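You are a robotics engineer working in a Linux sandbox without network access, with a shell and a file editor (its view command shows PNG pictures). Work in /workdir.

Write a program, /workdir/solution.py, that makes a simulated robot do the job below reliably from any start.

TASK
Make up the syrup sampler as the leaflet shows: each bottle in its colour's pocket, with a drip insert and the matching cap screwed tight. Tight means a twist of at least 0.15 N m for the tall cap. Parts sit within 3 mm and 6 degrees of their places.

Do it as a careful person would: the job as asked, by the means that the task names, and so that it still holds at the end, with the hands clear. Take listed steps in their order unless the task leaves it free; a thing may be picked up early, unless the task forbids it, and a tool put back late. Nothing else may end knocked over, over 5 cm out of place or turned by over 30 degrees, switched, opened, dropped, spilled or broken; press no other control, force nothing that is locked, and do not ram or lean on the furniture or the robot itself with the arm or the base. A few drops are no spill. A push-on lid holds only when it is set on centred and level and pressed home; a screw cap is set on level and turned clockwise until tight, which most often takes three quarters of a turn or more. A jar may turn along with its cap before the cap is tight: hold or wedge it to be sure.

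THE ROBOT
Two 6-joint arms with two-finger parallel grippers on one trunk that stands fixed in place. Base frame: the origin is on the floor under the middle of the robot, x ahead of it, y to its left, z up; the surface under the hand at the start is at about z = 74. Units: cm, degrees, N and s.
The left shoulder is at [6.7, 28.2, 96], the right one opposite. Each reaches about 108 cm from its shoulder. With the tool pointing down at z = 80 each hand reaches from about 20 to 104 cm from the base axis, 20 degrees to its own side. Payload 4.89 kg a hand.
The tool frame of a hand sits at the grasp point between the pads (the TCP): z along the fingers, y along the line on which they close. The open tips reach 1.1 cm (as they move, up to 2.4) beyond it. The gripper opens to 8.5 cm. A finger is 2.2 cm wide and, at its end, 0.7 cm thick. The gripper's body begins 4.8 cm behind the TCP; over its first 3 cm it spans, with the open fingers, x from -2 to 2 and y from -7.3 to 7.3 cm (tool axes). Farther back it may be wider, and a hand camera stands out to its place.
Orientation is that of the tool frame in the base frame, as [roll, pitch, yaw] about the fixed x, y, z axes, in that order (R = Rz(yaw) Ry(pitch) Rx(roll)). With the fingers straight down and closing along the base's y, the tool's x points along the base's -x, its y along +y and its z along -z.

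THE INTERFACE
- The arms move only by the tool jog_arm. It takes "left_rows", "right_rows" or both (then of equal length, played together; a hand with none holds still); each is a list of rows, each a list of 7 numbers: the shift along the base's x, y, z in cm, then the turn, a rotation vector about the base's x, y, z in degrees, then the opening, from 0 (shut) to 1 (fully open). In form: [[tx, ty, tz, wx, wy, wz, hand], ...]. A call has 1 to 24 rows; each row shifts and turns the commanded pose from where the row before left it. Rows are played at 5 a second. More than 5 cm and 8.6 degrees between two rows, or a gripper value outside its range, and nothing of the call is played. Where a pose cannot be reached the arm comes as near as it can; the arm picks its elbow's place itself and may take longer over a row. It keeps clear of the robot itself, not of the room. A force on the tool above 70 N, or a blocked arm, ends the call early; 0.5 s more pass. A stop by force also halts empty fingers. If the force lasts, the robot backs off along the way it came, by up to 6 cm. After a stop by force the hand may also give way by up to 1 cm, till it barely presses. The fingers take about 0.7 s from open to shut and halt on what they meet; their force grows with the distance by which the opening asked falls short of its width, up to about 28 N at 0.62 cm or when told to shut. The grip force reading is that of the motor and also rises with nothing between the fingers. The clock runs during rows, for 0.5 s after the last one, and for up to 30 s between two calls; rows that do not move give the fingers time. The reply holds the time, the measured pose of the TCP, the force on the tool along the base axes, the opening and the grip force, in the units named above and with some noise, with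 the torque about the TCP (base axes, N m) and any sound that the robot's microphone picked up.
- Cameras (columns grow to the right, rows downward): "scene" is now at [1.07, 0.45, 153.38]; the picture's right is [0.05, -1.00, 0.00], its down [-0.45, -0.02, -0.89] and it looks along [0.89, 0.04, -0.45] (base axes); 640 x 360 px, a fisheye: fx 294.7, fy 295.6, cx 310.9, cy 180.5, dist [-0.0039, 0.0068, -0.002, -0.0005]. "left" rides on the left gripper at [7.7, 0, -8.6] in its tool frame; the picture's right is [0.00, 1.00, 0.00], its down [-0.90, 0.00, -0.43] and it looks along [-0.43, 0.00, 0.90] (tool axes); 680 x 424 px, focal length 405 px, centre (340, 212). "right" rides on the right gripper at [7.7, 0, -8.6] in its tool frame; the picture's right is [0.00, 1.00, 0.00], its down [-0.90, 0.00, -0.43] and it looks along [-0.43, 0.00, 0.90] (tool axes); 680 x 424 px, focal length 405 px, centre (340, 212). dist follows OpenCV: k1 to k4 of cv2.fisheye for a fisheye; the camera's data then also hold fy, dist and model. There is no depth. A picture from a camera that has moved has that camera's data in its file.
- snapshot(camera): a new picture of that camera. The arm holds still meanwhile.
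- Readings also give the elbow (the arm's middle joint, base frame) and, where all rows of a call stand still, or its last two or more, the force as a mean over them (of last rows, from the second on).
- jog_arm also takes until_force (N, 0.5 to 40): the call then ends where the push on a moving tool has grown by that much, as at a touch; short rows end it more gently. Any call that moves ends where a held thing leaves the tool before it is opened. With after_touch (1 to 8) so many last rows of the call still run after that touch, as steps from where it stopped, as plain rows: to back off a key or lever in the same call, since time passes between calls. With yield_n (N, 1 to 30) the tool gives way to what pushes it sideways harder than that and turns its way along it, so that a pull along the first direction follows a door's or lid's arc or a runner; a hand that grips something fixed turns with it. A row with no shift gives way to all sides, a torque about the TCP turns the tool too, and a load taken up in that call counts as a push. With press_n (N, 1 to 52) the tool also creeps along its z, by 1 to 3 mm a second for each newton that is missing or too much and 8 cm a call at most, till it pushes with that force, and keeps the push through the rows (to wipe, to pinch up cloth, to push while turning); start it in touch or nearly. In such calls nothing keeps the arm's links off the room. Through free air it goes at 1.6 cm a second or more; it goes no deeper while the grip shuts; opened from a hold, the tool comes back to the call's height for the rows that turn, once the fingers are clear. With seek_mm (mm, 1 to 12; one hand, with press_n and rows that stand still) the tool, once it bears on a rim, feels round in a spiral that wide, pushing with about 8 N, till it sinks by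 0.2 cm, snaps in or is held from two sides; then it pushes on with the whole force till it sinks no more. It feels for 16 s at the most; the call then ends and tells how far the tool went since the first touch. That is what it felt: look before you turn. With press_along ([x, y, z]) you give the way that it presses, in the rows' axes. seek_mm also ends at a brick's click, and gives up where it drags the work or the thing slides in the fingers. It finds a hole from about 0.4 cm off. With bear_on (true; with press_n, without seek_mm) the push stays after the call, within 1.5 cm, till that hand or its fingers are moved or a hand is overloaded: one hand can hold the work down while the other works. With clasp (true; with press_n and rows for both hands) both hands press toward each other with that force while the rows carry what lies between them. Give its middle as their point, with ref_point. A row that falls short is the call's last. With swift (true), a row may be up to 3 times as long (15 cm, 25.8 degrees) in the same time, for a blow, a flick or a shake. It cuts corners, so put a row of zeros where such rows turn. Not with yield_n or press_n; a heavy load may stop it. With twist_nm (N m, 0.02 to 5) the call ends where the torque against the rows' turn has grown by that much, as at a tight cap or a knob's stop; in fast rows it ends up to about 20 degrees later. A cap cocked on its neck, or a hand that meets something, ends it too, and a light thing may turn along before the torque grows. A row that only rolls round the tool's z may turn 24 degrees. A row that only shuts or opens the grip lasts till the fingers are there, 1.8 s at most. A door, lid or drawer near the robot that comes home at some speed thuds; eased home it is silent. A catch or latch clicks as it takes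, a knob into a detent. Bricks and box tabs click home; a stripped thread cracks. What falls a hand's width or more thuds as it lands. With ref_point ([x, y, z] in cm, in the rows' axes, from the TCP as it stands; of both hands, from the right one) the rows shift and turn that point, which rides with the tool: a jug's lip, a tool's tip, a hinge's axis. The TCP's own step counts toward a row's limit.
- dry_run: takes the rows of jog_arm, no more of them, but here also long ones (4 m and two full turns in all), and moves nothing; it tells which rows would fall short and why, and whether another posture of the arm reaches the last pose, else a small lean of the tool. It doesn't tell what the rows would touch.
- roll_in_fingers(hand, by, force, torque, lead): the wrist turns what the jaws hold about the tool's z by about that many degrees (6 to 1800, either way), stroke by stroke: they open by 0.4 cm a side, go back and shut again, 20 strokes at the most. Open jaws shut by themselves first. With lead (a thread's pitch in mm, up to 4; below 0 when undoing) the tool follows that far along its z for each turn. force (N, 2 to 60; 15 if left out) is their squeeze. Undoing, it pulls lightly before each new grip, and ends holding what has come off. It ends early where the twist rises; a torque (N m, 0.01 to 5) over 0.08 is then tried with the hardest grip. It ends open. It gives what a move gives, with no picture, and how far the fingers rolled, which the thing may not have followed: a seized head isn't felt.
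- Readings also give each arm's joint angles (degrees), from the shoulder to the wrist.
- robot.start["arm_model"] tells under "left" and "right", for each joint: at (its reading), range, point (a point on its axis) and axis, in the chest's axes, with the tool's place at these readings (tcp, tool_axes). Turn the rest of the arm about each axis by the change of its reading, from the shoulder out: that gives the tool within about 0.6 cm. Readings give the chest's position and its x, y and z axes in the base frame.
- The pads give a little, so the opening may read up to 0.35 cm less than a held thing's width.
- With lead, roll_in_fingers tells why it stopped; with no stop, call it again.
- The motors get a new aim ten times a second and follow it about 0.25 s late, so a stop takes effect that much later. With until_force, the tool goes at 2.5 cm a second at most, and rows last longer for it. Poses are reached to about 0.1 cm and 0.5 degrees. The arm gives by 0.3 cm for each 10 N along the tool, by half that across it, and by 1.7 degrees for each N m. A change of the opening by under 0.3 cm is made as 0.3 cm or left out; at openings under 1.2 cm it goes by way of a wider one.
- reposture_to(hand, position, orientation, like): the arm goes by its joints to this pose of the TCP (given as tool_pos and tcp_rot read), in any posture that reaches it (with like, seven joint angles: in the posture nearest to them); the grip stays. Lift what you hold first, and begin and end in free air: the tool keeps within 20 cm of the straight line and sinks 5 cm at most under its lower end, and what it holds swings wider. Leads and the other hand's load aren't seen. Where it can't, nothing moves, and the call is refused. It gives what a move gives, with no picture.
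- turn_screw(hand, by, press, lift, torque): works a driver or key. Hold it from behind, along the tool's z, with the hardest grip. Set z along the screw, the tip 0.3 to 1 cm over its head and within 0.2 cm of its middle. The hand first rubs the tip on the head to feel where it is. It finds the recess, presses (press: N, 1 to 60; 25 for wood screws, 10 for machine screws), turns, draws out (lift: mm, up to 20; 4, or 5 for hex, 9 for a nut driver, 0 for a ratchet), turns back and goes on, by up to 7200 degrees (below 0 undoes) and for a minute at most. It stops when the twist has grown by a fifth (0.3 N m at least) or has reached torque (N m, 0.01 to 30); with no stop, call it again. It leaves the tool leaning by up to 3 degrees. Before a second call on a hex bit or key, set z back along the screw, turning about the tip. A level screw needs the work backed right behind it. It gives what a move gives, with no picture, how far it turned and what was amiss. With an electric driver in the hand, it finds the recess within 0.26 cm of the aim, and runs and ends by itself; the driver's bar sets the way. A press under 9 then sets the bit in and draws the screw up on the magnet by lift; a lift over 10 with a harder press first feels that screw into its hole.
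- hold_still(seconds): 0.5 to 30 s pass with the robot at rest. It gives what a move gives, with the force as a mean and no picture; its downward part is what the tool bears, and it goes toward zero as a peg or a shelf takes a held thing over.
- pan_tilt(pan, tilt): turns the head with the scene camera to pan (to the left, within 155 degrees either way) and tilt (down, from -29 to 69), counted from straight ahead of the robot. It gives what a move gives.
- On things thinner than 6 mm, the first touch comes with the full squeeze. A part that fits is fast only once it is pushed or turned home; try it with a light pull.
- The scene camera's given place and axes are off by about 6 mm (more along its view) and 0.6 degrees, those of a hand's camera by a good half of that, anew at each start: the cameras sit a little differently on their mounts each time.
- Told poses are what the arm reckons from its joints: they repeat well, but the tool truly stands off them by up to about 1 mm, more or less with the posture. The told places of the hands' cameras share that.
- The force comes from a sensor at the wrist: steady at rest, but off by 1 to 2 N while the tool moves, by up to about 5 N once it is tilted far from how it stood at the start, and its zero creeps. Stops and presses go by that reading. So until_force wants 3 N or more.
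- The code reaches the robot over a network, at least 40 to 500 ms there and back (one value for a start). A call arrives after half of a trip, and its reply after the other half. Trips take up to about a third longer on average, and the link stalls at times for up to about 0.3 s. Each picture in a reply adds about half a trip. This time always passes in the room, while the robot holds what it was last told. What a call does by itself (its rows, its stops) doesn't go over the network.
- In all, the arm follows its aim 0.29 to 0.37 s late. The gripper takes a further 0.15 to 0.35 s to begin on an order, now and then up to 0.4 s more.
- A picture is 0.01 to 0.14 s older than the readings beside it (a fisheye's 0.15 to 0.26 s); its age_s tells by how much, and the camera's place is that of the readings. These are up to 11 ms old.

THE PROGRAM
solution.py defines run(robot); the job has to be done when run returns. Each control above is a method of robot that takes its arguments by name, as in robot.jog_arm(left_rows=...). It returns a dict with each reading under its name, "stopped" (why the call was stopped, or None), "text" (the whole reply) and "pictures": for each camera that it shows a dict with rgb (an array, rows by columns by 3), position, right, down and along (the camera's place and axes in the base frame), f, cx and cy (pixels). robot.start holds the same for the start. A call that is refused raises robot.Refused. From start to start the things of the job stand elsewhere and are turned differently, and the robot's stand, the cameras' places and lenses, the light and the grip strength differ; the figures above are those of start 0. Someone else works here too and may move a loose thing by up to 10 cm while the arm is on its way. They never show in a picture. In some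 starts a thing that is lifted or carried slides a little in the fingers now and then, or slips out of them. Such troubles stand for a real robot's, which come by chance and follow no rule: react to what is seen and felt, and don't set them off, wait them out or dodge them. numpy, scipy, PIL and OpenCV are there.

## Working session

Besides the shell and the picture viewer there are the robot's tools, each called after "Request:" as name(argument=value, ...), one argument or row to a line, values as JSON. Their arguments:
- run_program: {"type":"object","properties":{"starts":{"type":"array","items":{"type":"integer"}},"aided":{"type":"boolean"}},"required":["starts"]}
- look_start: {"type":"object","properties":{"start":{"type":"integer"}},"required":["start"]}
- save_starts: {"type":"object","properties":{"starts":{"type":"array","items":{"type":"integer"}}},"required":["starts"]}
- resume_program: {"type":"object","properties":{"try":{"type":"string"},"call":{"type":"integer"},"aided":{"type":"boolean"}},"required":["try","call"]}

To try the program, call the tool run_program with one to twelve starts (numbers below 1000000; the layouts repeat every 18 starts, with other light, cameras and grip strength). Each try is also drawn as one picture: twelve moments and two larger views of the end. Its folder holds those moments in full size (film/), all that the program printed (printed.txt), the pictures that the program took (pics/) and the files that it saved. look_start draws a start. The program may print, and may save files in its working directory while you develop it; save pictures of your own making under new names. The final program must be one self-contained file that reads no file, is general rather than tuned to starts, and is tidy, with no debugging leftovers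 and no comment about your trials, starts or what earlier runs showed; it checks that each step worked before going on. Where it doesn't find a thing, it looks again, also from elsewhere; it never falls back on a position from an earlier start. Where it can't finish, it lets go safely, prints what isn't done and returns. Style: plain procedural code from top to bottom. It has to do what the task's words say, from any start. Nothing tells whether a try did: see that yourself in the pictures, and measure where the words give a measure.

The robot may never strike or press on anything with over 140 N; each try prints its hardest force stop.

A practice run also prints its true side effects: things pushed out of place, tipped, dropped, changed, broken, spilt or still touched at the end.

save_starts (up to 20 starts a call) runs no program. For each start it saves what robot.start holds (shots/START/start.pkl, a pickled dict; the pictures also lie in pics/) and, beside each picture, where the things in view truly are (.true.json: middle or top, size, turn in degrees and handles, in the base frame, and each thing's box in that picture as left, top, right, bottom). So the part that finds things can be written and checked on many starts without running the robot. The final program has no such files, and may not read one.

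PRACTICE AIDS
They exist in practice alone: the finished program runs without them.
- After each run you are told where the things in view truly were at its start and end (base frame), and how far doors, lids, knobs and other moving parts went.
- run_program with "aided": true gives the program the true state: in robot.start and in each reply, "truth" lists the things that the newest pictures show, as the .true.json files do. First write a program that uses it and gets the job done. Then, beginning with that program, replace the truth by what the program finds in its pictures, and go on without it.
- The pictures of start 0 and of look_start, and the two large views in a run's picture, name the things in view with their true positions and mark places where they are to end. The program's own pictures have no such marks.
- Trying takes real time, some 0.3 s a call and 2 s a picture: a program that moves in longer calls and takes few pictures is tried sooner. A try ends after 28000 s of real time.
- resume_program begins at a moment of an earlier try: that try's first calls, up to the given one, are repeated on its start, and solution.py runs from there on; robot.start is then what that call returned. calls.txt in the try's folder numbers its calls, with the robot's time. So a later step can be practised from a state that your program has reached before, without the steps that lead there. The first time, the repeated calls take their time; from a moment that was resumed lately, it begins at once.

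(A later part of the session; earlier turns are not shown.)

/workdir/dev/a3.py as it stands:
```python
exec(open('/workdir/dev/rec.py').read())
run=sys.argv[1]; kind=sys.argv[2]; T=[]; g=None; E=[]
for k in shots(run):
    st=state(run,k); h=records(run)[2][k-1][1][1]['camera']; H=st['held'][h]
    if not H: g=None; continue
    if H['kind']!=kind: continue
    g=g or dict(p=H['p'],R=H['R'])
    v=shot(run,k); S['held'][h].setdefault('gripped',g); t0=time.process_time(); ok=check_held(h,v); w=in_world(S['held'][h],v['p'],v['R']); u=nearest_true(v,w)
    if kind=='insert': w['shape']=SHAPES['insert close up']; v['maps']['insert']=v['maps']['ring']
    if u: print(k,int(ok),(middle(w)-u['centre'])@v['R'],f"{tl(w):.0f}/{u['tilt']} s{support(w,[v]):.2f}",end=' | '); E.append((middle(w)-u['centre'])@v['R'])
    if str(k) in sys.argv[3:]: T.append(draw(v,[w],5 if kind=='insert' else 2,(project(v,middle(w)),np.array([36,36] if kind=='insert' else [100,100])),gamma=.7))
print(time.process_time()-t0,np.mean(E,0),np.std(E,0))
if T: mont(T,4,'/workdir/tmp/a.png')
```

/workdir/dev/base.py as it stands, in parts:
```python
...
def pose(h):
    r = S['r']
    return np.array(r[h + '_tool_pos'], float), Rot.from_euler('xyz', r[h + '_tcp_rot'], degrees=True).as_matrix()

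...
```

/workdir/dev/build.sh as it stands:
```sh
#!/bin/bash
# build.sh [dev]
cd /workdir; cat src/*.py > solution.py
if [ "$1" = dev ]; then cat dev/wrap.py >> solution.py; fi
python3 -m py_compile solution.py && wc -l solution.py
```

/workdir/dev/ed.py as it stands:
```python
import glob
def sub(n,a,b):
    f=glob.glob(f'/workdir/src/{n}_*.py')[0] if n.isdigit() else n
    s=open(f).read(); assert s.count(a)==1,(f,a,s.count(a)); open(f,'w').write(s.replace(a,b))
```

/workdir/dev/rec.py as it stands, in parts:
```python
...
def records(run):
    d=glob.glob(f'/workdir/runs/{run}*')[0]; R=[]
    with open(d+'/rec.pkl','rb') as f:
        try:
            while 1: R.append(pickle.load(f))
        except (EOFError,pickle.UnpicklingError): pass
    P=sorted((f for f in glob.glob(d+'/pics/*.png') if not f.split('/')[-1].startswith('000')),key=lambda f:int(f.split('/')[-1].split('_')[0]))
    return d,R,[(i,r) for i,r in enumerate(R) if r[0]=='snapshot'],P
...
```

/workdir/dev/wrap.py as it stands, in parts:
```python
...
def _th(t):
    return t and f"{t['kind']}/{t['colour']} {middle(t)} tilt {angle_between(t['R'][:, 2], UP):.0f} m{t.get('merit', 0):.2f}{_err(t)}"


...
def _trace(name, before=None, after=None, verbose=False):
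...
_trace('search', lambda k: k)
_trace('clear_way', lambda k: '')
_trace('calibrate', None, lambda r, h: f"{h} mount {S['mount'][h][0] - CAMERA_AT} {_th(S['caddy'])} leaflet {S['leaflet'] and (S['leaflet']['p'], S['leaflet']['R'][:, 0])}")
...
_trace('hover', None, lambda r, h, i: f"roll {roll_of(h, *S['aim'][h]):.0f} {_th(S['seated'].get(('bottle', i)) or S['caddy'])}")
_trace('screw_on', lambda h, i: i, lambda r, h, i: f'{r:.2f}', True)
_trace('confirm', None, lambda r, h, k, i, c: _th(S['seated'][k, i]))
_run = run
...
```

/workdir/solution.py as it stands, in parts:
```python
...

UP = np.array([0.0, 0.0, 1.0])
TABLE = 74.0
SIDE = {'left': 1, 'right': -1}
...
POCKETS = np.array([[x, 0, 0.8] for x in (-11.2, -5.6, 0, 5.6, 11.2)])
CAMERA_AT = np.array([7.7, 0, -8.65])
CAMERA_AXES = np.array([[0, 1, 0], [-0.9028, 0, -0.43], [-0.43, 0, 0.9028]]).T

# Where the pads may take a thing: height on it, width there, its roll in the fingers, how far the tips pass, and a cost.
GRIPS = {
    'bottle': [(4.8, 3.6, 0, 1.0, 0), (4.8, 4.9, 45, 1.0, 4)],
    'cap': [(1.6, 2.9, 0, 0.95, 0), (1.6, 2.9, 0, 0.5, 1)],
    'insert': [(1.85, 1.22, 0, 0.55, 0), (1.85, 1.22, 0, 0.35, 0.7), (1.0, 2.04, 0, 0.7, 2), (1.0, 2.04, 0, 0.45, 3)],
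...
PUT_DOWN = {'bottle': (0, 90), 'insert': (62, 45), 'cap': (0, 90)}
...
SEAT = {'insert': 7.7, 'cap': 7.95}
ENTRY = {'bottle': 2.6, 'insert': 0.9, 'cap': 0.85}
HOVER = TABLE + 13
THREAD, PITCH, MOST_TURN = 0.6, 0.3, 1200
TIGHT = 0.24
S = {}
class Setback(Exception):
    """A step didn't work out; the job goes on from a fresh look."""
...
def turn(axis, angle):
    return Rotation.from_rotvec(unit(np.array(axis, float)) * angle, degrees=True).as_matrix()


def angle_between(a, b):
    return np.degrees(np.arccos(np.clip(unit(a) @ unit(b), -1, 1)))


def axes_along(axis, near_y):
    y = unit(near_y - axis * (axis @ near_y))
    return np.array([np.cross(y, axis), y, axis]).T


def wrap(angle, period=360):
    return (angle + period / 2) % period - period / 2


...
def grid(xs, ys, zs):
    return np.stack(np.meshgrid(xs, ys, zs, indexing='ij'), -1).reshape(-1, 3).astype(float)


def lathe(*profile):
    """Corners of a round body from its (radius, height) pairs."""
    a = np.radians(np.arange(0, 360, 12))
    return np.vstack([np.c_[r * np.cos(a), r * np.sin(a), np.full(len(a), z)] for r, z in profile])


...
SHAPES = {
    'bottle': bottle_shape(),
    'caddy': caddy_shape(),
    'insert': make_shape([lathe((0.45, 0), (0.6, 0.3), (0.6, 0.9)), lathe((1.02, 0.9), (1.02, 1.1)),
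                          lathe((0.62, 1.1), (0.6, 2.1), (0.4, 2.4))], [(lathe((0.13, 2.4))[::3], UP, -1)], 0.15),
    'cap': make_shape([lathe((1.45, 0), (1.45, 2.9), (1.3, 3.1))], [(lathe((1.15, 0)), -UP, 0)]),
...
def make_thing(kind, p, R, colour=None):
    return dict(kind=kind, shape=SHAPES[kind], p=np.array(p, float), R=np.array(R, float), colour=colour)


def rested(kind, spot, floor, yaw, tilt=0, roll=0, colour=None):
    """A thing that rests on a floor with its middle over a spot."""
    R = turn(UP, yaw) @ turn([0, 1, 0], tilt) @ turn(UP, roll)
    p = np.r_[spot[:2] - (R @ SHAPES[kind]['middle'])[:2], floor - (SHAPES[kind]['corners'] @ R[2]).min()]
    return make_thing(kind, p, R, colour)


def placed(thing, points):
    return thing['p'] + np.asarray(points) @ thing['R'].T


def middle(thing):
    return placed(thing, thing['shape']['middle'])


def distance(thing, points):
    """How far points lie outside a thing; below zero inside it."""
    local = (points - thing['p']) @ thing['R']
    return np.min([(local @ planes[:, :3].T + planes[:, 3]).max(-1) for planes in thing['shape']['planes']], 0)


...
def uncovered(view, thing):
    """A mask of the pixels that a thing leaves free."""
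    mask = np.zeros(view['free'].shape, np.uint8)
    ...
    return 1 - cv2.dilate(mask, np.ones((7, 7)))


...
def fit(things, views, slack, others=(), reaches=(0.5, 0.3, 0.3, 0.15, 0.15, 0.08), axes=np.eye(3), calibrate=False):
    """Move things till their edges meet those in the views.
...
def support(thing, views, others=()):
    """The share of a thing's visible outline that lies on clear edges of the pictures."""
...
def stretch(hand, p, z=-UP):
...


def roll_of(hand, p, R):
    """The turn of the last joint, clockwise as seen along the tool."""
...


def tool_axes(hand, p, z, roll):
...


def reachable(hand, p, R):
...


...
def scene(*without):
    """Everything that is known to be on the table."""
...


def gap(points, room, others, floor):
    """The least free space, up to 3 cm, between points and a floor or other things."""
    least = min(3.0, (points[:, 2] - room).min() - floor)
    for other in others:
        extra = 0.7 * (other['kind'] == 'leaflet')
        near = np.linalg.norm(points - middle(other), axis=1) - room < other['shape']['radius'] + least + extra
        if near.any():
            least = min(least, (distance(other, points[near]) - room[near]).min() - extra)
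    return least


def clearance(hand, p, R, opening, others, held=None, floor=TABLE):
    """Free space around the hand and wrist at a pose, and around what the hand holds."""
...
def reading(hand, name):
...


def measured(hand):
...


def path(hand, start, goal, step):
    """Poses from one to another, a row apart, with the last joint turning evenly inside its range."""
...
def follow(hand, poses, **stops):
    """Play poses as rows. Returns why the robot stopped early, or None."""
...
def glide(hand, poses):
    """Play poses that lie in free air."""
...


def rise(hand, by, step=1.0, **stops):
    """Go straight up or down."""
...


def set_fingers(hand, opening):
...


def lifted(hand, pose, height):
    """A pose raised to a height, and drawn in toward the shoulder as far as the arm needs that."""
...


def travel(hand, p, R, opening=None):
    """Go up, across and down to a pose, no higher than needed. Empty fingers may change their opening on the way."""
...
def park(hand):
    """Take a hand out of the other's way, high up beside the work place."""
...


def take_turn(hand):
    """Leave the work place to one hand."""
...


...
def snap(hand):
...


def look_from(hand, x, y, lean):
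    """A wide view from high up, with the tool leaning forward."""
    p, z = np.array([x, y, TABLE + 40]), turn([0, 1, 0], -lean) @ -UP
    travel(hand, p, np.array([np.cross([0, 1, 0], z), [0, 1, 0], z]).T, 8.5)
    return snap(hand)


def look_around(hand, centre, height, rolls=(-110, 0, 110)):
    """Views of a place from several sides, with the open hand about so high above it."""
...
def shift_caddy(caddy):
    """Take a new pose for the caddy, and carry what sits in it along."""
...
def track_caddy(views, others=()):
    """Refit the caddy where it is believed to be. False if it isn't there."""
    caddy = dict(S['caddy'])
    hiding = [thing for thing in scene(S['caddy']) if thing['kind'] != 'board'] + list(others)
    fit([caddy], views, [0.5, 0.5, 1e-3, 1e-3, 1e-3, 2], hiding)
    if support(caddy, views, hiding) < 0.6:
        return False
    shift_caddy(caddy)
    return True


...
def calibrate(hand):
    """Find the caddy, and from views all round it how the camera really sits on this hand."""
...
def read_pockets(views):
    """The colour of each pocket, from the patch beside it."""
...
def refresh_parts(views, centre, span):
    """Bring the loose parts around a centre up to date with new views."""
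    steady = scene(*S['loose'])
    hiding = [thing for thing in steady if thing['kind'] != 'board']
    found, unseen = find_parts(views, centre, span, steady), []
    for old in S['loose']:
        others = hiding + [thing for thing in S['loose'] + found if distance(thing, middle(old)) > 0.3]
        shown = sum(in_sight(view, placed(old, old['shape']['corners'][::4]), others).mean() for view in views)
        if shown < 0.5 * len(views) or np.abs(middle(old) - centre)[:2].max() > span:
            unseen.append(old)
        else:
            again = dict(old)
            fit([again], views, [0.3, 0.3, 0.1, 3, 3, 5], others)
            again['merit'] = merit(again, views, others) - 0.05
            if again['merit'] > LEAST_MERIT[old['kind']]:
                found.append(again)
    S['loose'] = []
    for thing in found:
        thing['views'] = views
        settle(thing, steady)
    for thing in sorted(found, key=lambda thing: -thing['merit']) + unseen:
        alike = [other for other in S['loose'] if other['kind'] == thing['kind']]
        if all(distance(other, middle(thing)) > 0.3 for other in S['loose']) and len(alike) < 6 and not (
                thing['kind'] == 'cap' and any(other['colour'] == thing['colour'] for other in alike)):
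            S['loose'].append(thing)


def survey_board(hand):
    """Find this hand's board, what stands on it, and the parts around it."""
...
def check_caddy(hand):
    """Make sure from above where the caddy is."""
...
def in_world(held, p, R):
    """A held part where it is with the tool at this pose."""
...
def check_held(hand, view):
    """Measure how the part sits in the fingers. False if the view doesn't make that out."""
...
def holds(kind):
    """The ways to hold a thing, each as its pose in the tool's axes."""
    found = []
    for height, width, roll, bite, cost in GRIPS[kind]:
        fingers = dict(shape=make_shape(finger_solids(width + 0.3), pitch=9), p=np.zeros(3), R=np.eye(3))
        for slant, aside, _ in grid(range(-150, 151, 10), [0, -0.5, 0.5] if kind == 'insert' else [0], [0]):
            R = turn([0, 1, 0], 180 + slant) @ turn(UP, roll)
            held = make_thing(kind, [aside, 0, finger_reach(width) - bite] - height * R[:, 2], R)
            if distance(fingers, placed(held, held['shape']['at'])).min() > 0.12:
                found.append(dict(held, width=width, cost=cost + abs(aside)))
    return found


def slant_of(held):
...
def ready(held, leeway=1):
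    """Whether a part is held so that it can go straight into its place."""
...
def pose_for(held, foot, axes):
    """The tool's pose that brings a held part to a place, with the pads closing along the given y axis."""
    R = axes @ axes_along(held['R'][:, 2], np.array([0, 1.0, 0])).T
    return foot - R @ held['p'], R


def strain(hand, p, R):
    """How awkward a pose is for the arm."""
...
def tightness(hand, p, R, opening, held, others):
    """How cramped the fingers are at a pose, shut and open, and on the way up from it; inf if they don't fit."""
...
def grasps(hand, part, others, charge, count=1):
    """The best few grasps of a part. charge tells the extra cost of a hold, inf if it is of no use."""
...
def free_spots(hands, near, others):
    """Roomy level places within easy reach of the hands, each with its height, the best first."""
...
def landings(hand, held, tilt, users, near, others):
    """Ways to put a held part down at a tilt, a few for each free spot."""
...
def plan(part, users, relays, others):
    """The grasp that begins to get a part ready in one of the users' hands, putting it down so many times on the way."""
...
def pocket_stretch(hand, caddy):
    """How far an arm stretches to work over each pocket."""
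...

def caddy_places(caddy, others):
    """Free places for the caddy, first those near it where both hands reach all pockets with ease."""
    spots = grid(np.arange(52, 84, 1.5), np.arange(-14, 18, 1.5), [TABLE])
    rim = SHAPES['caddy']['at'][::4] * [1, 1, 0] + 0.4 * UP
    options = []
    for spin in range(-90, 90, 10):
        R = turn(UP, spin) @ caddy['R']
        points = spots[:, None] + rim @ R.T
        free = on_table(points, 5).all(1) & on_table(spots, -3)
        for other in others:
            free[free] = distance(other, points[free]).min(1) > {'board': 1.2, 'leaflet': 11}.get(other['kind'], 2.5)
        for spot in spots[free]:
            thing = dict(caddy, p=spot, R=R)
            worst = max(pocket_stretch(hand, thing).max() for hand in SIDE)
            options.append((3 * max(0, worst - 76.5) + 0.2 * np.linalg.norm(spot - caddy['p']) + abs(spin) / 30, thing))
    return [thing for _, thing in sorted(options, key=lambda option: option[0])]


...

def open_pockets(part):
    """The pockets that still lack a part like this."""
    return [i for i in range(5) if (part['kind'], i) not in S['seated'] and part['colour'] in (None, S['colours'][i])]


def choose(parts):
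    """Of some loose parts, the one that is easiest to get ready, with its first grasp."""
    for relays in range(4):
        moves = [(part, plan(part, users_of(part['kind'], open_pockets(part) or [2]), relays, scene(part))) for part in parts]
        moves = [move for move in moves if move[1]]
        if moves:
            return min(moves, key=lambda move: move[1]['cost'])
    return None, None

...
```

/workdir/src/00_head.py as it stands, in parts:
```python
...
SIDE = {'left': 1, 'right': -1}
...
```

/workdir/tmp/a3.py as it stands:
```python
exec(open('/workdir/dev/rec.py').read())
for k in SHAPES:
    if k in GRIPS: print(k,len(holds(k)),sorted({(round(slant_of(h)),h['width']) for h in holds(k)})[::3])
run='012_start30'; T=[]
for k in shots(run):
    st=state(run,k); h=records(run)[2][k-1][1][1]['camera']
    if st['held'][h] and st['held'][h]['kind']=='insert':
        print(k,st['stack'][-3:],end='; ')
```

```bash
cd /workdir; python3 - <<'EOF'
exec(open('/workdir/dev/rec.py').read())
d,R,N,P=records('012_start30')
aim={}; E=[]; 
for i,(n,kw,r,st) in enumerate(R):
    if n=='start':
        aim={h:np.array(r[h+'_tool_pos']) for h in SIDE}
    if n=='jog_arm':
        h='left' if 'left_rows' in kw else 'right'
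        rows=np.array(kw[h+'_rows'])
        aim[h]=aim[h]+rows[:,:3].sum(0); m=np.array(r[h+'_tool_pos'])
        e=m-aim[h]
        if r['stopped'] or np.linalg.norm(e)>1: aim[h]=m
        if 400<=i<470: print(i,len(rows),f"mv {np.abs(rows[:,:3]).sum():.1f} {np.abs(rows[:,3:6]).sum():.0f}",e if not r['stopped'] else 'STOP',r[h+'_ft_force'][2])
EOF
```

```text
401 10 mv 1.5 52 [-0.02  0.08 -0.05] -0.1
403 1 mv 0.0 0 [-0.02  0.08 -0.03] -0.2
404 8 mv 2.5 0 [ 0.01  0.08 -0.03] -0.2
405 2 mv 0.0 0 [ 0.01  0.08 -0.03] 0.0
406 5 mv 2.5 0 [ 0.    0.09 -0.08] -0.7
408 20 mv 53.2 102 [-0.13  0.09 -0.05] -0.5
409 2 mv 0.0 0 [-0.11  0.09 -0.06] -0.6
411 9 mv 0.0 189 [-0.09  0.08 -0.07] -0.7
412 2 mv 0.0 0 [-0.09  0.09 -0.05] -0.5
414 1 mv 0.2 2 [-0.06  0.09 -0.07] -0.5
415 18 mv 4.6 0 STOP 0.4
417 3 mv 3.0 0 [-0.04  0.   -0.04] -1.1
418 24 mv 0.9 194 [-0.06 -0.12 -0.  ] -0.5
419 1 mv 0.0 0 [-0.06 -0.12 -0.01] -0.9
420 2 mv 0.0 0 [-0.06 -0.12 -0.01] -0.8
422 9 mv 0.0 195 [-0.05 -0.1  -0.  ] -0.6
423 2 mv 0.0 0 [-0.05 -0.1  -0.  ] -0.8
425 1 mv 0.1 0 [-0.09 -0.11 -0.04] -0.6
426 18 mv 4.6 0 STOP 0.6
428 3 mv 3.0 0 [ 0.03  0.01 -0.02] -0.8
429 24 mv 1.1 196 [ 0.12  0.09 -0.  ] -0.8
430 1 mv 0.0 0 [ 0.12  0.1  -0.01] -0.9
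431 2 mv 0.0 0 [ 0.12  0.1  -0.01] -1.0
433 9 mv 0.0 197 [ 0.09  0.1  -0.03] -0.7
434 2 mv 0.0 0 [ 0.09  0.1  -0.03] -0.9
436 1 mv 0.2 0 [0.13 0.06 0.04] -0.7
437 18 mv 4.6 0 STOP 0.5
439 3 mv 3.0 0 [0.03 0.02 0.  ] -0.6
440 24 mv 1.1 196 [-0.03 -0.08 -0.03] -0.5
441 1 mv 0.0 0 [-0.03 -0.08 -0.02] -0.4
442 2 mv 0.0 0 [-0.03 -0.08 -0.02] -0.5
444 9 mv 0.0 197 [-0.   -0.06 -0.03] -0.5
445 2 mv 0.0 0 [-0.   -0.06 -0.03] -0.6
447 1 mv 0.2 0 [-0.06 -0.07 -0.02] -0.4
448 18 mv 4.6 0 STOP 0.6
450 3 mv 3.0 0 [ 0.01  0.02 -0.01] -0.3
451 24 mv 1.0 197 [-0.08  0.14 -0.04] -0.4
452 1 mv 0.0 0 [-0.07  0.13 -0.05] -0.4
453 2 mv 0.0 0 [-0.07  0.13 -0.04] -0.2
455 9 mv 0.0 196 [-0.07  0.12 -0.04] -0.8
456 2 mv 0.0 0 [-0.08  0.12 -0.04] -0.6
458 1 mv 0.1 0 [-0.08  0.09 -0.02] -0.6
459 18 mv 4.6 0 STOP 0.4
461 3 mv 3.0 0 [-0.02 -0.01 -0.02] -0.7
462 24 mv 1.1 196 [ 0.05 -0.05 -0.02] -0.2
463 1 mv 0.0 0 [ 0.05 -0.05  0.  ] -0.5
464 2 mv 0.0 0 [ 0.05 -0.05 -0.01] -0.5
466 9 mv 0.0 195 [ 0.07 -0.13 -0.01] -0.3
467 2 mv 0.0 0 [ 0.07 -0.13  0.  ] -0.4
469 1 mv 0.1 0 [ 0.11 -0.11 -0.  ] -0.3
```

```bash
cd /workdir; cat > tmp/e3.py <<'EOF'
import sys; sys.path.insert(0,'/workdir/dev')
from ed import sub
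sub('40',"grid(np.arange(-0.9, 0.91, 0.025), [-0.05, 0, 0.05], np.arange(-0.4, 0.9, 0.1))","grid(np.arange(-0.9, 0.91, 0.03), [0], np.arange(-0.36, 0.9, 0.12))")
sub('40',"(0.2 if held['kind'] == 'insert' else 0.4)","0.38")
sub('00',"lathe((0.12, 2.4))","lathe((0.14, 2.4))")
sub('00',"'insert': (62, 45)","'insert': (62,)")
sub('00',"MOST_SLANT = {'bottle': 10, 'insert': 20, 'cap': 0}\n","MOST_SLANT = {'bottle': 10, 'insert': 20, 'cap': 0}\nLEEWAY = {'bottle': 8, 'insert': 15, 'cap': 6}\n")
sub('00',"TIGHT = 0.24\n","TIGHT, TIGHT_ENOUGH = 0.24, 0.18\n")
sub('40',"""        views += look_around(hand, placed(S['caddy'], 3.4 * UP), 16)
        caddy, mount = dict(S['caddy']), S['mount'][hand]
        fit([caddy], views, [2, 2, 1e-3, 1e-3, 1e-3, 5], reaches=(1.2, 1.2, 1.2, 0.8, 0.5, 0.3, 0.3, 0.15, 0.15, 0.08), calibrate=True)
        if min(support(caddy, [view]) for view in views[-3:]) > 0.7:
            S['blur'][hand] = 3
            shift_caddy(caddy)
            if S['leaflet']:
                fit([S['leaflet']], views, [1, 1, 1e-3, 1e-3, 1e-3, 2], [caddy], reaches=(1, 0.5, 0.3))
            return views[-3:]
""","""        overhead = look_around(hand, placed(S['caddy'], 3.4 * UP), 16)
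        near = look_around(hand, placed(S['caddy'], 3.4 * UP), 8, (-90, 90))
        caddy, mount = dict(S['caddy']), S['mount'][hand]
        fit([caddy], views + overhead, [2, 2, 1e-3, 1e-3, 1e-3, 5], reaches=(1.2, 1.2, 1.2, 0.8, 0.5, 0.3, 0.3, 0.15), calibrate=True)
        fit([caddy], views + overhead + near, [2, 2, 1e-3, 1e-3, 1e-3, 5], reaches=(0.3, 0.15, 0.15, 0.08, 0.08), calibrate=True)
        if min(support(caddy, [view]) for view in overhead + near) > 0.65:
            S['blur'][hand] = 3
            shift_caddy(caddy)
            if S['leaflet']:
                fit([S['leaflet']], views + overhead, [1, 1, 1e-3, 1e-3, 1e-3, 2], [caddy], reaches=(1, 0.5, 0.3))
            return overhead
""")
EOF
python3 tmp/e3.py
cat > src/60_handle.py <<'EOF'
# ---------------------------------------------------------------- picking up and putting down

def creep(hand, p, R, slow, force=4):
    """Go over a pose and down to it, slowly for the last stretch, and stop at a touch. Gives how far above it the tool ended."""
    S['aim'][hand] = start = measured(hand)
    over, near = (np.r_[p[:2], start[0][2]], R), (p + min(slow, start[0][2] - p[2]) * UP, R)
    follow(hand, path(hand, start, over, 0.5) + path(hand, over, near, 0.5) + path(hand, near, (p, R), 0.15), until_force=force)
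    return reading(hand, 'tool_pos')[2] - p[2]


def headroom(part, p, R):
    """How far the hand has to rise from a grasp of a part to be clear of it."""
    return max(2.5, placed(part, part['shape']['corners'])[:, 2].max() + 1.2 - (p + 2.4 * R[:, 2])[2])


def inspect(hand, part):
    """Look at a loose part from close by. Gives it with its true pose."""
    centre = middle(part)
    views = look_around(hand, centre, 11.5 if part['kind'] == 'bottle' else 6.5, (-50, 50))
    refresh_parts(views, centre, 7)
    alike = [thing for thing in S['loose'] if thing['kind'] == part['kind'] and thing['views'] is views
             and np.linalg.norm(middle(thing) - centre) < 3]
    if not alike:
        S['loose'] = [thing for thing in S['loose'] if thing is not part]
        raise Setback(f"the {part['kind']} is not where it was")
    return min(alike, key=lambda thing: np.linalg.norm(middle(thing) - centre))


def take_hold(hand, held, colour):
    S['held'][hand] = dict(held, colour=colour, gripped=dict(p=held['p'], R=held['R']))


def pick(part, grasp):
    """Take a thing with a planned grasp and lift it a little."""
    hand, p, R = grasp['hand'], grasp['p'], grasp['R']
    travel(hand, p + headroom(part, p, R) * UP, R, grasp['opening'])
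    view, again, hiding = snap(hand), dict(part), standing(part)
    fit([again], [view], [0.2, 0.2, 1e-3, 1e-3, 1e-3, 2], hiding)
    shift = middle(again) - middle(part)
    if support(again, [view], hiding) < 0.3 or np.linalg.norm(shift) > 0.45:
        raise Setback(f"the {part['kind']} is no longer where it was")
    S['failed'].append((middle(part), R))
    if creep(hand, p + shift / 2, R, 0.6, 6) > 0.35:
        raise Setback('the fingers met something on their way down')
    set_fingers(hand, 0)
    width = float(reading(hand, 'opening'))
    held = next((held for held in [grasp['held']] + holds(part['kind']) if -0.35 < width - held['width'] < 0.3), None)
    if not held or held is not grasp['held'] and part['kind'] != 'bottle':
        set_fingers(hand, max(grasp['opening'], width + 0.6))
        raise Setback(f"the fingers didn't close on the {part['kind']}")
    if held is not grasp['held']:
        held = dict(held, p=grasp['held']['p'], R=axes_along(grasp['held']['R'][:, 2], ACROSS) @ turn(UP, held['roll']))
    take_hold(hand, held, part['colour'])
    S['loose'] = [thing for thing in S['loose'] if thing is not part]
    if part is S['caddy']:
        S['caddy'] = None
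    if rise(hand, 2.5, 0.5):
        raise Setback(f"the {part['kind']} didn't come free")
    S['failed'].pop()


def verify_hold(hand):
    """Look at the part in the fingers, against another background if need be."""
    for _ in range(3):
        if check_held(hand, snap(hand)):
            return
        p, R = S['aim'][hand]
        travel(hand, *lifted(hand, (p, tool_axes(hand, p, R[:, 2], 0.5 * roll_of(hand, p, R))), p[2] + 4))
    raise Setback('the part in the fingers is not to be made out')


def let_go(hand):
    """Open the fingers a little and draw the hand up and clear. Gives the part as it was let go."""
    held, S['held'][hand] = S['held'][hand], None
    part = in_world(held, *measured(hand))
    set_fingers(hand, held['width'] + 1.3)
    rise(hand, headroom(part, *S['aim'][hand]), 0.8)
    return part


def land(hand, foot, axes):
    """Carry the held thing to a place on the table and set it down there."""
    p, R = pose_for(S['held'][hand], foot, axes)
    travel(hand, p + 2 * UP, R)
    check_held(hand, snap(hand))
    amended = pose_for(S['held'][hand], foot, axes)
    if angle_between(amended[1][:, 2], R[:, 2]) > 12:
        raise Setback('the part has turned in the fingers')
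    if creep(hand, amended[0] - 0.15 * UP, amended[1], 0.9, 3) > 0.9:
        S['keep_out'].append(make_thing('cap', foot, np.eye(3)))
        raise Setback('something is in the way where the part was to go')
    return let_go(hand)


def put_down(hand):
    """Put the held part where it can best be taken again."""
    held, others = S['held'][hand], scene()
    users, chosen = users_of(held), None
    options = ((relays, landing) for relays in range(3) for tilt in PUT_DOWN[held['kind']]
               for landing in islice(landings(hand, held, tilt, users, S['aim'][hand][0], others), 4))
    for relays, landing in options:
        chosen = chosen or landing
        if plan(landing['part'], users, relays, others):
            chosen = landing
            break
    if not chosen:
        part = set_down_as_held(hand)
    else:
        part = land(hand, chosen['part']['p'], axes_along(chosen['part']['R'][:, 2], chosen['R'][:, 1]))
    S['loose'].append(dict(part, merit=0, views=None))


def set_down_as_held(hand):
    """Lower whatever the hand holds onto a free place, just as it is held, and let go."""
    p, R = S['aim'][hand]
    for spot in free_spots([hand], p, scene())[:1]:
        p = np.r_[spot[:2], TABLE + 11]
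        R = tool_axes(hand, p, -UP, 0)
        travel(hand, p, R)
    creep(hand, np.r_[p[:2], TABLE + 2], R, 2)
    return let_go(hand)


def put_caddy_down(hand):
    """Set the held caddy down at the best place that the hand can take it to."""
    held, others = S['held'][hand], scene()
    here = in_world(held, *S['aim'][hand])
    here.update(p=np.r_[here['p'][:2], TABLE], R=axes_along(UP, here['R'][:, 1]))
    for place in caddy_places(here, others) + [here]:
        axes = axes_along(UP, place['R'][:, 1] * np.sign(held['R'][1, 1]))
        p, R = pose_for(held, place['p'], axes)
        if place is here or reachable(hand, p, R) and tightness(hand, p, R, held['width'] + 1.3, held, others) < np.inf:
            break
    land(hand, place['p'], axes)
    S['caddy'] = place
    check_caddy(hand)


def draw_caddy_near():
    """Move the empty caddy if the hands can't reach all of its pockets where it stands."""
    def worst(caddy):
        return max(pocket_stretch(hand, caddy).max() for hand in SIDE)

    if worst(S['caddy']) < 79.8 or S['caddy moves'] > 3:
        return False
    places = caddy_places(S['caddy'], scene(S['caddy']))
    if not places or worst(places[0]) > worst(S['caddy']) - 0.5:
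        return False
    S['caddy moves'] += 1
    hand = min(SIDE, key=lambda hand: max(0, stretch(hand, S['caddy']['p']) - 76) + (hand != S['turn']))
    take_turn(hand)
    refresh_parts(check_caddy(hand), S['caddy']['p'], 20)
    found = grasps(hand, S['caddy'], scene(S['caddy']), lambda held: slant_of(held) / 10 if slant_of(held) < 35 else np.inf)
    if found:
        pick(S['caddy'], found[0])
        put_caddy_down(hand)
    return bool(found)


# ---------------------------------------------------------------- assembling

def seat_of(kind, pocket):
    """Where the foot of a part is set on."""
    if kind == 'bottle':
        return placed(S['caddy'], POCKETS[pocket])
    return S['seated']['bottle', pocket]['p'] + SEAT[kind] * UP


def track_bottle(pocket, views):
    """Refit a bottle in its pocket. False if it isn't there."""
    old = S['seated']['bottle', pocket]
    bottle, hiding = dict(old), standing(old)
    fit([bottle], views, [0.3, 0.3, 0.1, 1e-3, 1e-3, 2], hiding)
    if support(bottle, views, hiding) < 0.3 or np.linalg.norm(bottle['p'] - old['p']) > 0.6:
        return False
    shift = (bottle['p'] - old['p']) * [1, 1, 0]
    for (_, index), thing in S['seated'].items():
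        thing['p'] = thing['p'] + shift * (index == pocket)
    return True


def way_in(hand, pocket):
    """The axes in which the held part best goes into its place, and the tool's pose above that."""
    held, options = S['held'][hand], []
    foot = seat_of(held['kind'], pocket)
    neighbours = scene(*[thing for (_, index), thing in S['seated'].items() if index == pocket])
    wanted = -165 if held['kind'] == 'cap' else 100 * np.sign(roll_of(hand, *S['aim'][hand]))
    for yaw in range(0, 360, 180 if held['kind'] == 'bottle' else 15):
        axes = axes_along(UP, S['caddy']['R'] @ turn(UP, yaw)[:, 1])
        high, low = (pose_for(held, at, axes) for at in (np.r_[foot[:2], HOVER], foot))
        if reachable(hand, *high) and reachable(hand, *low) and clearance(hand, *high, 5, scene()) > 1:
            room = clearance(hand, *low, held['width'] + 1.3, neighbours)
            cost = abs(roll_of(hand, *low) - wanted) / 100 + strain(hand, *high) + 5 * max(0, 0.8 - room)
            options.append((cost, axes, high))
    if not options:
        raise Setback(f"the {held['kind']} can not be brought over its pocket")
    return min(options, key=lambda option: option[0])[1:]


def hover(hand, pocket):
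    """Bring the held part over its pocket and measure both. Gives the axes in which it is to go in."""
    kind, views = S['held'][hand]['kind'], []
    axes, (p, R) = way_in(hand, pocket)
    roll = roll_of(hand, p, R)
    opposite = tool_axes(hand, p, R[:, 2], np.clip(roll - 180 * np.sign(roll), -168, 168))
    for frame in (opposite, R):
        if frame is R or clearance(hand, p, frame, 5, scene(), S['held'][hand]) > 1:
            travel(hand, p, frame)
            follow(hand, [(p, frame)] * 2)
            views.append(snap(hand))
    if not check_held(hand, views[-1]) or not ready(S['held'][hand], LEEWAY[kind]):
        raise Setback(f'the {kind} does not sit right in the fingers')
    if S['held'][hand]['colour'] != (None if kind == 'insert' else S['colours'][pocket]):
        raise Setback(f'the {kind} is of another colour')
    for view in views:
        view['free'] = view['free'] * uncovered(view, in_world(S['held'][hand], view['p'], view['R']))
    if not track_caddy(views):
        raise Setback('the caddy is not where it was')
    if kind != 'bottle' and not track_bottle(pocket, views):
        raise Setback('the bottle is not to be seen in its pocket')
    across = S['caddy']['R'][:, 1]
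    return axes_along(UP, across * np.sign(across @ axes[:, 1])) if kind == 'bottle' else axes


def feel_in(hand):
    """Feel round on a rim till the held part sinks in."""
    rows = {hand + '_rows': [[0, 0, 0, 0, 0, 0, S['grip'][hand]]] * 3}
    S['reply'] = S['robot'].jog_arm(**rows, press_n=8, seek_mm=5, press_along=[0, 0, -1])
    S['aim'][hand] = measured(hand)
    follow(hand, [S['aim'][hand]] * 2)


def set_in(hand, pocket):
    """Lower the held part into its place, with a new look and aim whenever it stays on the rim."""
    kind = S['held'][hand]['kind']
    for _ in range(4):
        axes = hover(hand, pocket)
        p, R = pose_for(S['held'][hand], seat_of(kind, pocket) - 0.12 * UP, axes)
        if 0.35 < creep(hand, p, R, ENTRY[kind] + 0.8) < ENTRY[kind] + 0.6:
            if kind == 'bottle':
                creep(hand, p, R, ENTRY[kind], 12)
            else:
                feel_in(hand)
        if reading(hand, 'tool_pos')[2] - p[2] < 0.45:
            return
        rise(hand, 3)
    raise Setback(f'the {kind} does not go in')


def twist(hand, poses=()):
    """Play poses, hold still, and give the torque with which the cap resists being turned clockwise."""
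    follow(hand, [*poses, *[poses[-1] if poses else S['aim'][hand]] * 3])
    return reading(hand, 'wrist_torque')[2]


def screw_poses(hand, centre, angle, step):
    """Poses that turn the tool clockwise about the upright through a centre, and sink with the thread."""
    p, R = S['aim'][hand]
    angles = np.linspace(0, angle, int(np.ceil(abs(angle) / step)) + 1)[1:]
    return [(centre + turn(UP, -a) @ (p - centre) - PITCH * a / 360 * UP, turn(UP, -a) @ R) for a in angles]


def regrip(hand, centre):
    """Let go of a cap on its neck, roll back, and take it again squarely. Gives the twist that the empty hand reads."""
    set_fingers(hand, CAP_WIDTH + 0.9)
    S['aim'][hand] = start = measured(hand)
    p = np.r_[centre[:2], start[0][2]]
    square, back = ((p, tool_axes(hand, p, -UP, roll)) for roll in (roll_of(hand, *start), -165))
    glide(hand, path(hand, start, square, 1) + path(hand, square, back, 1))
    idle = twist(hand)
    set_fingers(hand, 0)
    if abs(reading(hand, 'opening') - CAP_WIDTH) > 0.35:
        raise Setback("the fingers didn't close on the cap again")
    return idle


def screw_on(hand, pocket):
    """Turn the cap that is held on its neck till it is tight, note the twist that it took, and let go."""
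    cap, S['held'][hand] = in_world(S['held'][hand], *S['aim'][hand]), None
    centre, idle, turned, reached = middle(cap), None, 0, 0
    try:
        while True:
            start = roll_of(hand, *S['aim'][hand])
            stopped = follow(hand, screw_poses(hand, centre, max(120 - start, 8), 8), twist_nm=0.1)
            if stopped and idle is not None:
                while reached < TIGHT and roll_of(hand, *S['aim'][hand]) < min(166, start + 400) and turned < MOST_TURN:
                    reached = twist(hand, screw_poses(hand, centre, 3, 3)) - idle
                    turned += 3
            turned += max(30, roll_of(hand, *S['aim'][hand]) - start)
            if reached > TIGHT_ENOUGH or turned > MOST_TURN:
                break
            centre = seat_of('cap', pocket)
            idle = regrip(hand, centre)
        S['twists'][pocket] = reached
    finally:
        set_fingers(hand, CAP_WIDTH + 1.3)
        rise(hand, 3.5, 0.8)


def grip_cap(hand, cap):
    """Take hold of a cap that sits on its neck."""
    held = min(holds('cap'), key=lambda held: slant_of(held) + held['cost'])
    p = middle(cap) + middle(held)[2] * UP
    R = tool_axes(hand, p, -UP, -165)
    travel(hand, p + 3.5 * UP, R, CAP_WIDTH + 1.3)
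    if creep(hand, p, R, 0.6, 6) > 0.35:
        raise Setback('the fingers met something on their way down')
    set_fingers(hand, 0)
    take_hold(hand, held, cap['colour'])


def unscrew(hand):
    """Undo the held cap and lift it off."""
    S['reply'] = S['robot'].roll_in_fingers(hand=hand, by=-MOST_TURN, force=30, lead=-10 * PITCH)
    S['aim'][hand] = measured(hand)
    set_fingers(hand, 0)
    rise(hand, 3, 0.3)


def examine(hand, kind, pocket):
    """See from two sides how a part sits in its place. Gives it, and how far it is off."""
    sunk, roll = (kind == 'cap') * THREAD * UP, roll_of(hand, *S['aim'][hand])
    top = seat_of(kind, pocket) - sunk + SHAPES[kind]['corners'][:, 2].max() * UP
    views = look_around(hand, top, 7, (roll, roll - 150 * np.sign(roll)))
    colour = None if kind == 'insert' else S['colours'][pocket]
    if not track_caddy(views, [make_thing(kind, seat_of(kind, pocket), S['caddy']['R'], colour)]):
        raise Setback('the caddy is not where it was')
    due = make_thing(kind, seat_of(kind, pocket) - sunk, S['caddy']['R'], colour)
    trials = [dict(due, p=due['p'] + lift * UP) for lift in (0, 0.6)]
    for part in trials:
        fit([part], views, [0.3, 0.3, 0.3, 4, 4, 2], standing(), reaches=(0.5, 0.5, 0.3, 0.3, 0.15, 0.15, 0.08))
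        part['merit'] = support(part, views, standing())
    part = max(trials, key=lambda part: part['merit'])
    if part['merit'] < 0.35:
        raise Setback(f'the {kind} is not to be seen in its place')
    return part, part['p'] - due['p'] + (part['R'] - due['R']) @ part['shape']['middle']


def confirm(hand, kind, pocket):
    """Count a part as done if it sits in its place, a cap only if it is tight as well. Else see to it."""
    for attempt in range(3):
        part, off = examine(hand, kind, pocket)
        square = np.linalg.norm(off[:2]) < 0.3 and angle_between(part['R'][:, 2], UP) < 5.5
        tight = kind != 'cap' or S['twists'].get(pocket, 0) > TIGHT_ENOUGH
        if square and abs(off[2]) < 0.3 and (tight or attempt == 2):
            foot = seat_of(kind, pocket) + off * [1, 1, 0] * (kind == 'bottle') - (kind == 'cap') * THREAD * UP
            S['seated'][kind, pocket] = make_thing(kind, foot, S['caddy']['R'], part['colour'])
            return
        if kind != 'cap':
            S['loose'].append(dict(part, views=None))
            break
        grip_cap(hand, part)
        if not square or pocket in S['twists'] and off[2] > 0.3:
            S['twists'].pop(pocket, None)
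            unscrew(hand)
            break
        screw_on(hand, pocket)
    raise Setback(f'the {kind} is not seated')


EOF
cat > src/70_job.py <<'EOF'
# ---------------------------------------------------------------- the job

def choose(parts, least_relays=0):
    """Of some loose parts, the one that is easiest to get ready, with its first grasp."""
    for relays in range(least_relays, 4):
        moves = [(part, plan(part, users_of(part), relays, scene(part))) for part in parts]
        moves = [move for move in moves if move[1]]
        if moves:
            return min(moves, key=lambda move: move[1]['cost'])
    return None, None


def take_up(hand, part, least_relays=0):
    """Look closely at a part and pick it up. Gives the hand that holds it, or None if no grasp fits after all."""
    take_turn(hand)
    part, grasp = choose([inspect(hand, part)], least_relays)
    if not grasp:
        return None
    take_turn(grasp['hand'])
    pick(part, grasp)
    verify_hold(grasp['hand'])
    return grasp['hand']


def deliver(hand):
    """Fit the held part into its place, or put it down for a better grasp."""
    held, reach = S['held'][hand], pocket_stretch(hand, S['caddy'])
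    pockets = sorted((i for i in open_pockets(held) if reach[i] < 80.3), key=lambda i: -reach[i])
    if not pockets or not ready(held, LEEWAY[held['kind']]):
        put_down(hand)
        return
    pocket = pockets[-1] if slant_of(held) > 8 else pockets[0]
    S['pending'] = held['kind'], pocket
    set_in(hand, pocket)
    if held['kind'] == 'cap':
        screw_on(hand, pocket)
    else:
        let_go(hand)
    confirm(hand, held['kind'], pocket)
    S['pending'] = None


def wanted_parts(kind):
    return [part for part in S['loose'] if part['kind'] == kind and open_pockets(part)]


def search(kind):
    """Look over the table, place by place, till a part of this kind turns up that is still needed."""
    own = 'left' if kind == 'bottle' else 'right'
    around = [(0, 0), (-14, 0), (14, 0), (0, -24), (0, 24), (-14, -28), (14, -28), (-14, 28), (14, 28),
              (0, -50 * SIDE[own]), (0, -72 * SIDE[own])]
    for x, y in around:
        spot = S['boards'][own][0]['p'] + [x, y, 0]
        hand = 'left' if spot[1] > 5 else 'right'
        take_turn(hand)
        try:
            refresh_parts(look_around(hand, spot, 24), spot, 22)
        except Setback:
            continue
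        if wanted_parts(kind):
            return
    S['searches'] += 1


def clear_way(part):
    """Take a closer look at a part that can't be grasped, and move its nearest neighbour away."""
    hand = min(SIDE, key=lambda hand: stretch(hand, part['p']))
    take_turn(hand)
    part = inspect(hand, part)
    if choose([part])[0]:
        return
    for neighbour in sorted(S['loose'], key=lambda thing: distance(thing, middle(part)))[1:]:
        grasp = distance(neighbour, middle(part)) < 9 and choose([neighbour], 1)[1]
        if grasp:
            hand = take_up(grasp['hand'], neighbour, 1)
            if hand:
                put_down(hand)
            return
    raise Setback(f"the {part['kind']} can not be grasped where it is")


def fit_next(kind):
    """Get one more part of a kind into its place, or one step nearer to that."""
    parts = wanted_parts(kind)
    part, grasp = choose(parts)
    if not parts:
        search(kind)
    elif not part:
        clear_way(parts[S['setbacks'] % len(parts)])
    else:
        hand = take_up(grasp['hand'], part)
        if hand:
            deliver(hand)


def recover():
    """After a setback: get clear, put down what is held, and look again where it happened."""
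    hand, spot = S['turn'], S['aim'][S['turn']][0] * [1, 1, 0] + TABLE * UP
    held, pending, S['pending'] = S['held'][hand], S['pending'], None
    if S['aim'][hand][0][2] < TABLE + 16:
        rise(hand, 4)
    if held and held['kind'] == 'caddy':
        put_caddy_down(hand)
    elif held:
        check_held(hand, snap(hand))
        put_down(hand)
    if len(S['boards']) == 2:
        if not S['caddy'] or distance(S['caddy'], spot) < 12:
            check_caddy(hand)
        refresh_parts(look_around(hand, spot, 22), spot, 20)
    if pending and not held and not any(distance(part, seat_of(*pending) + UP) < 1 for part in S['loose']):
        confirm(hand, *pending)


def missing():
    return [(kind, i) for kind in ('bottle', 'insert', 'cap') for i in range(5) if (kind, i) not in S['seated']]


def advance():
    """Do the next step of the job."""
    for hand in SIDE:
        if hand not in S['boards']:
            take_turn(hand)
            views = calibrate(hand)
            S['colours'] = S['colours'] or read_pockets(views)
            survey_board(hand)
            return
    if S['seated'] or not draw_caddy_near():
        fit_next(missing()[0][0])


def withdraw(hand):
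    """Leave the hand empty and clear of the work."""
    if S['held'][hand]:
        set_down_as_held(hand)
    park(hand)


def run(robot):
    S.update(robot=robot, reply=robot.start, turn='left', white={}, blur=dict.fromkeys(SIDE, 12),
             mount=dict.fromkeys(SIDE, (CAMERA_AT, CAMERA_AXES)))
    S.update(aim={hand: measured(hand) for hand in SIDE}, grip=dict.fromkeys(SIDE, 1.0), held=dict.fromkeys(SIDE))
    S.update(fixed=[], boards={}, leaflet=None, keep_out=[], caddy=None, colours=None, loose=[], seated={}, twists={})
    S.update({'failed': [], 'pending': None, 'setbacks': 0, 'searches': 0, 'caddy moves': 0})
    upset = False
    for _ in range(150):
        if not missing() or S['setbacks'] > 30 or S['searches'] > 1:
            break
        try:
            if upset:
                recover()
            else:
                advance()
            upset = False
        except (Setback, robot.Refused) as trouble:
            print('Setback:', trouble)
            upset = True
            S['setbacks'] += 1
    for hand in sorted(SIDE, key=lambda hand: hand != S['turn']):
        try:
            withdraw(hand)
        except (Setback, robot.Refused) as trouble:
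            print('Setback:', trouble)
    for kind, i in missing():
        print(f'Not done: the {kind} of pocket {i + 1}')
    for i in range(5):
        if ('cap', i) in S['seated'] and S['twists'].get(i, 0) <= TIGHT_ENOUGH:
            print(f'Not done: the cap of pocket {i + 1} may not be tight')
EOF
cat > tmp/e4.py <<'EOF'
import sys; sys.path.insert(0,'/workdir/dev')
from ed import sub
import re,glob
sub('00',"UP = np.array([0.0, 0.0, 1.0])\n","UP, ACROSS = np.array([0.0, 0.0, 1.0]), np.array([0.0, 1.0, 0.0])\n")
sub('00',"# Where the pads may take","CAP_WIDTH = 2.9\n\n# Where the pads may take")
sub('00',".T\n\nCAP_WIDTH",".T\nCAP_WIDTH")
sub('00',"[(1.6, 2.9, 0, 0.95, 0), (1.6, 2.9, 0, 0.5, 1)]","[(1.6, CAP_WIDTH, 0, 0.95, 0), (1.6, CAP_WIDTH, 0, 0.5, 1)]")
for f in glob.glob('/workdir/src/[2-5]*.py'):
    s=open(f).read(); s=s.replace("np.array([0, 1.0, 0])","ACROSS").replace("turn([0, 1, 0],","turn(ACROSS,"); open(f,'w').write(s)
sub('00',"turn([0, 1, 0], tilt)","turn(ACROSS, tilt)")
sub('40',"np.array([np.cross([0, 1, 0], z), [0, 1, 0], z]).T","axes_along(z, ACROSS)")
sub('50',"dict(held, width=width, cost=cost + abs(aside))","dict(held, width=width, roll=roll, cost=cost + abs(aside))")
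sub('30',"def gap(",'''def standing(*without):
    """The known things that can hide others."""
    return [thing for thing in scene(*without) if thing['kind'] != 'board']


def gap(''')
sub('40',"hiding = [thing for thing in scene(S['caddy']) if thing['kind'] != 'board'] + list(others)","hiding = standing(S['caddy']) + list(others)")
sub('40',"""    steady = scene(*S['loose'])
    hiding = [thing for thing in steady if thing['kind'] != 'board']
""","""    steady, hiding = scene(*S['loose']), standing(*S['loose'])
""")
sub('50',"def caddy_places(",'''def open_pockets(part):
    """The pockets that still lack a part like this."""
    return [i for i in range(5) if (part['kind'], i) not in S['seated'] and part['colour'] in (None, S['colours'][i])]


def users_of(part):
    """The hand that is to fit a part: the one on its side, if that can work over the part's pocket."""
    hands = sorted(SIDE, key=lambda hand: (hand == 'left') != (part['kind'] == 'bottle'))
    able = [hand for hand in hands if pocket_stretch(hand, S['caddy'])[open_pockets(part) or [2]].min() < 80.3]
    return (able or hands)[:1]


def caddy_places(''')
sub('dev/wrap.py',"_trace('screw_on', lambda h, i: i, lambda r, h, i: f'{r:.2f}', True)\n_trace('confirm', None, lambda r, h, k, i, c: _th(S['seated'][k, i]))",
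"_trace('screw_on', lambda h, i: i, lambda r, h, i: f\"{S['twists'][i]:.2f}\", True)\n_trace('confirm')\n_trace('examine', None, lambda r, h, k, i: f'{_th(r[0])} off {r[1]}')\n_trace('feel_in', None, lambda r, h: S['reply']['text'][-1:], True)\n_trace('unscrew', lambda h: '', None, True)\n_trace('set_down_as_held', lambda h: '')")
sub('dev/wrap.py',"_trace('clear_way', lambda k: '')","_trace('clear_way', lambda k: _th(k))")
EOF
python3 tmp/e4.py; dev/build.sh dev; python3 -m pyflakes solution.py 2>&1 | head; python3 dev/a3.py 012_start30 insert | tail -c 120;  python3 dev/a3.py 012_start30 bottle | tail -c 120; python3 dev/a3.py 012_start30 cap | tail -c 120
```

```text
1848 solution.py
python3.13: No module named pyflakes
0.15 -0.04] 39/39 s0.71 | 204 1 [ 0.03 -0.01 -0.1 ] 0/3 s0.66 | 0.8212007329999977 [ 0.   -0.01  0.  ] [0.07 0.07 0.06]
  0.03 0.01] 2/2 s0.85 | 94 1 [-0.05  0.04  0.02] 1/1 s0.86 | 0.009663173999999941 [-0.02  0.03  0.  ] [0.04 0.04 0.04]
.01  0.05] 3/2 s0.92 | 256 1 [-0.15  0.1   0.05] 1/2 s0.92 | 0.0064312029999999965 [-0.04 -0.    0.01] [0.07 0.06 0.04]
```

```bash
cd /workdir; cat > tmp/e5.py <<'EOF'
import sys; sys.path.insert(0,'/workdir/dev')
from ed import sub
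sub('60',"""        while True:
            start = roll_of(hand, *S['aim'][hand])
            stopped = follow(hand, screw_poses(hand, centre, max(120 - start, 8), 8), twist_nm=0.1)
            if stopped and idle is not None:
                while reached < TIGHT and roll_of(hand, *S['aim'][hand]) < min(166, start + 400) and turned < MOST_TURN:
                    reached = twist(hand, screw_poses(hand, centre, 3, 3)) - idle
                    turned += 3
            turned += max(30, roll_of(hand, *S['aim'][hand]) - start)
""","""        while True:
            start = roll_of(hand, *S['aim'][hand])
            stopped = follow(hand, screw_poses(hand, centre, max(120 - start, 8), 8), twist_nm=0.1)
            for _ in range(15 if stopped and idle is not None else 0):
                reached = twist(hand, screw_poses(hand, centre, 3, 3)) - idle
                if reached > TIGHT:
                    break
            turned += max(30, roll_of(hand, *S['aim'][hand]) - start)
""")
EOF
python3 tmp/e5.py; dev/build.sh dev; python3 - <<'EOF'
import ast,builtins
src=open('/workdir/solution.py').read(); t=ast.parse(src)
top={n.name for n in t.body if isinstance(n,(ast.FunctionDef,ast.ClassDef))}|set(dir(builtins))
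for n in t.body:
    if isinstance(n,(ast.Import,ast.ImportFrom)): top|={(a.asname or a.name).split('.')[0] for a in n.names}
    if isinstance(n,ast.Assign): top|={x.id for tt in n.targets for x in ast.walk(tt) if isinstance(x,ast.Name)}
for f in t.body:
    if isinstance(f,ast.FunctionDef):
        loc={x.id for x in ast.walk(f) if isinstance(x,ast.Name) and not isinstance(x.ctx,ast.Load)}|{a.arg for a in ast.walk(f) if isinstance(a,ast.arg)}|{x.name for x in ast.walk(f) if isinstance(x,(ast.FunctionDef,ast.ExceptHandler))}
        u={x.id for x in ast.walk(f) if isinstance(x,ast.Name)}-loc-top
        if u: print(f.name,u)
EOF
```

```text
1848 solution.py
```

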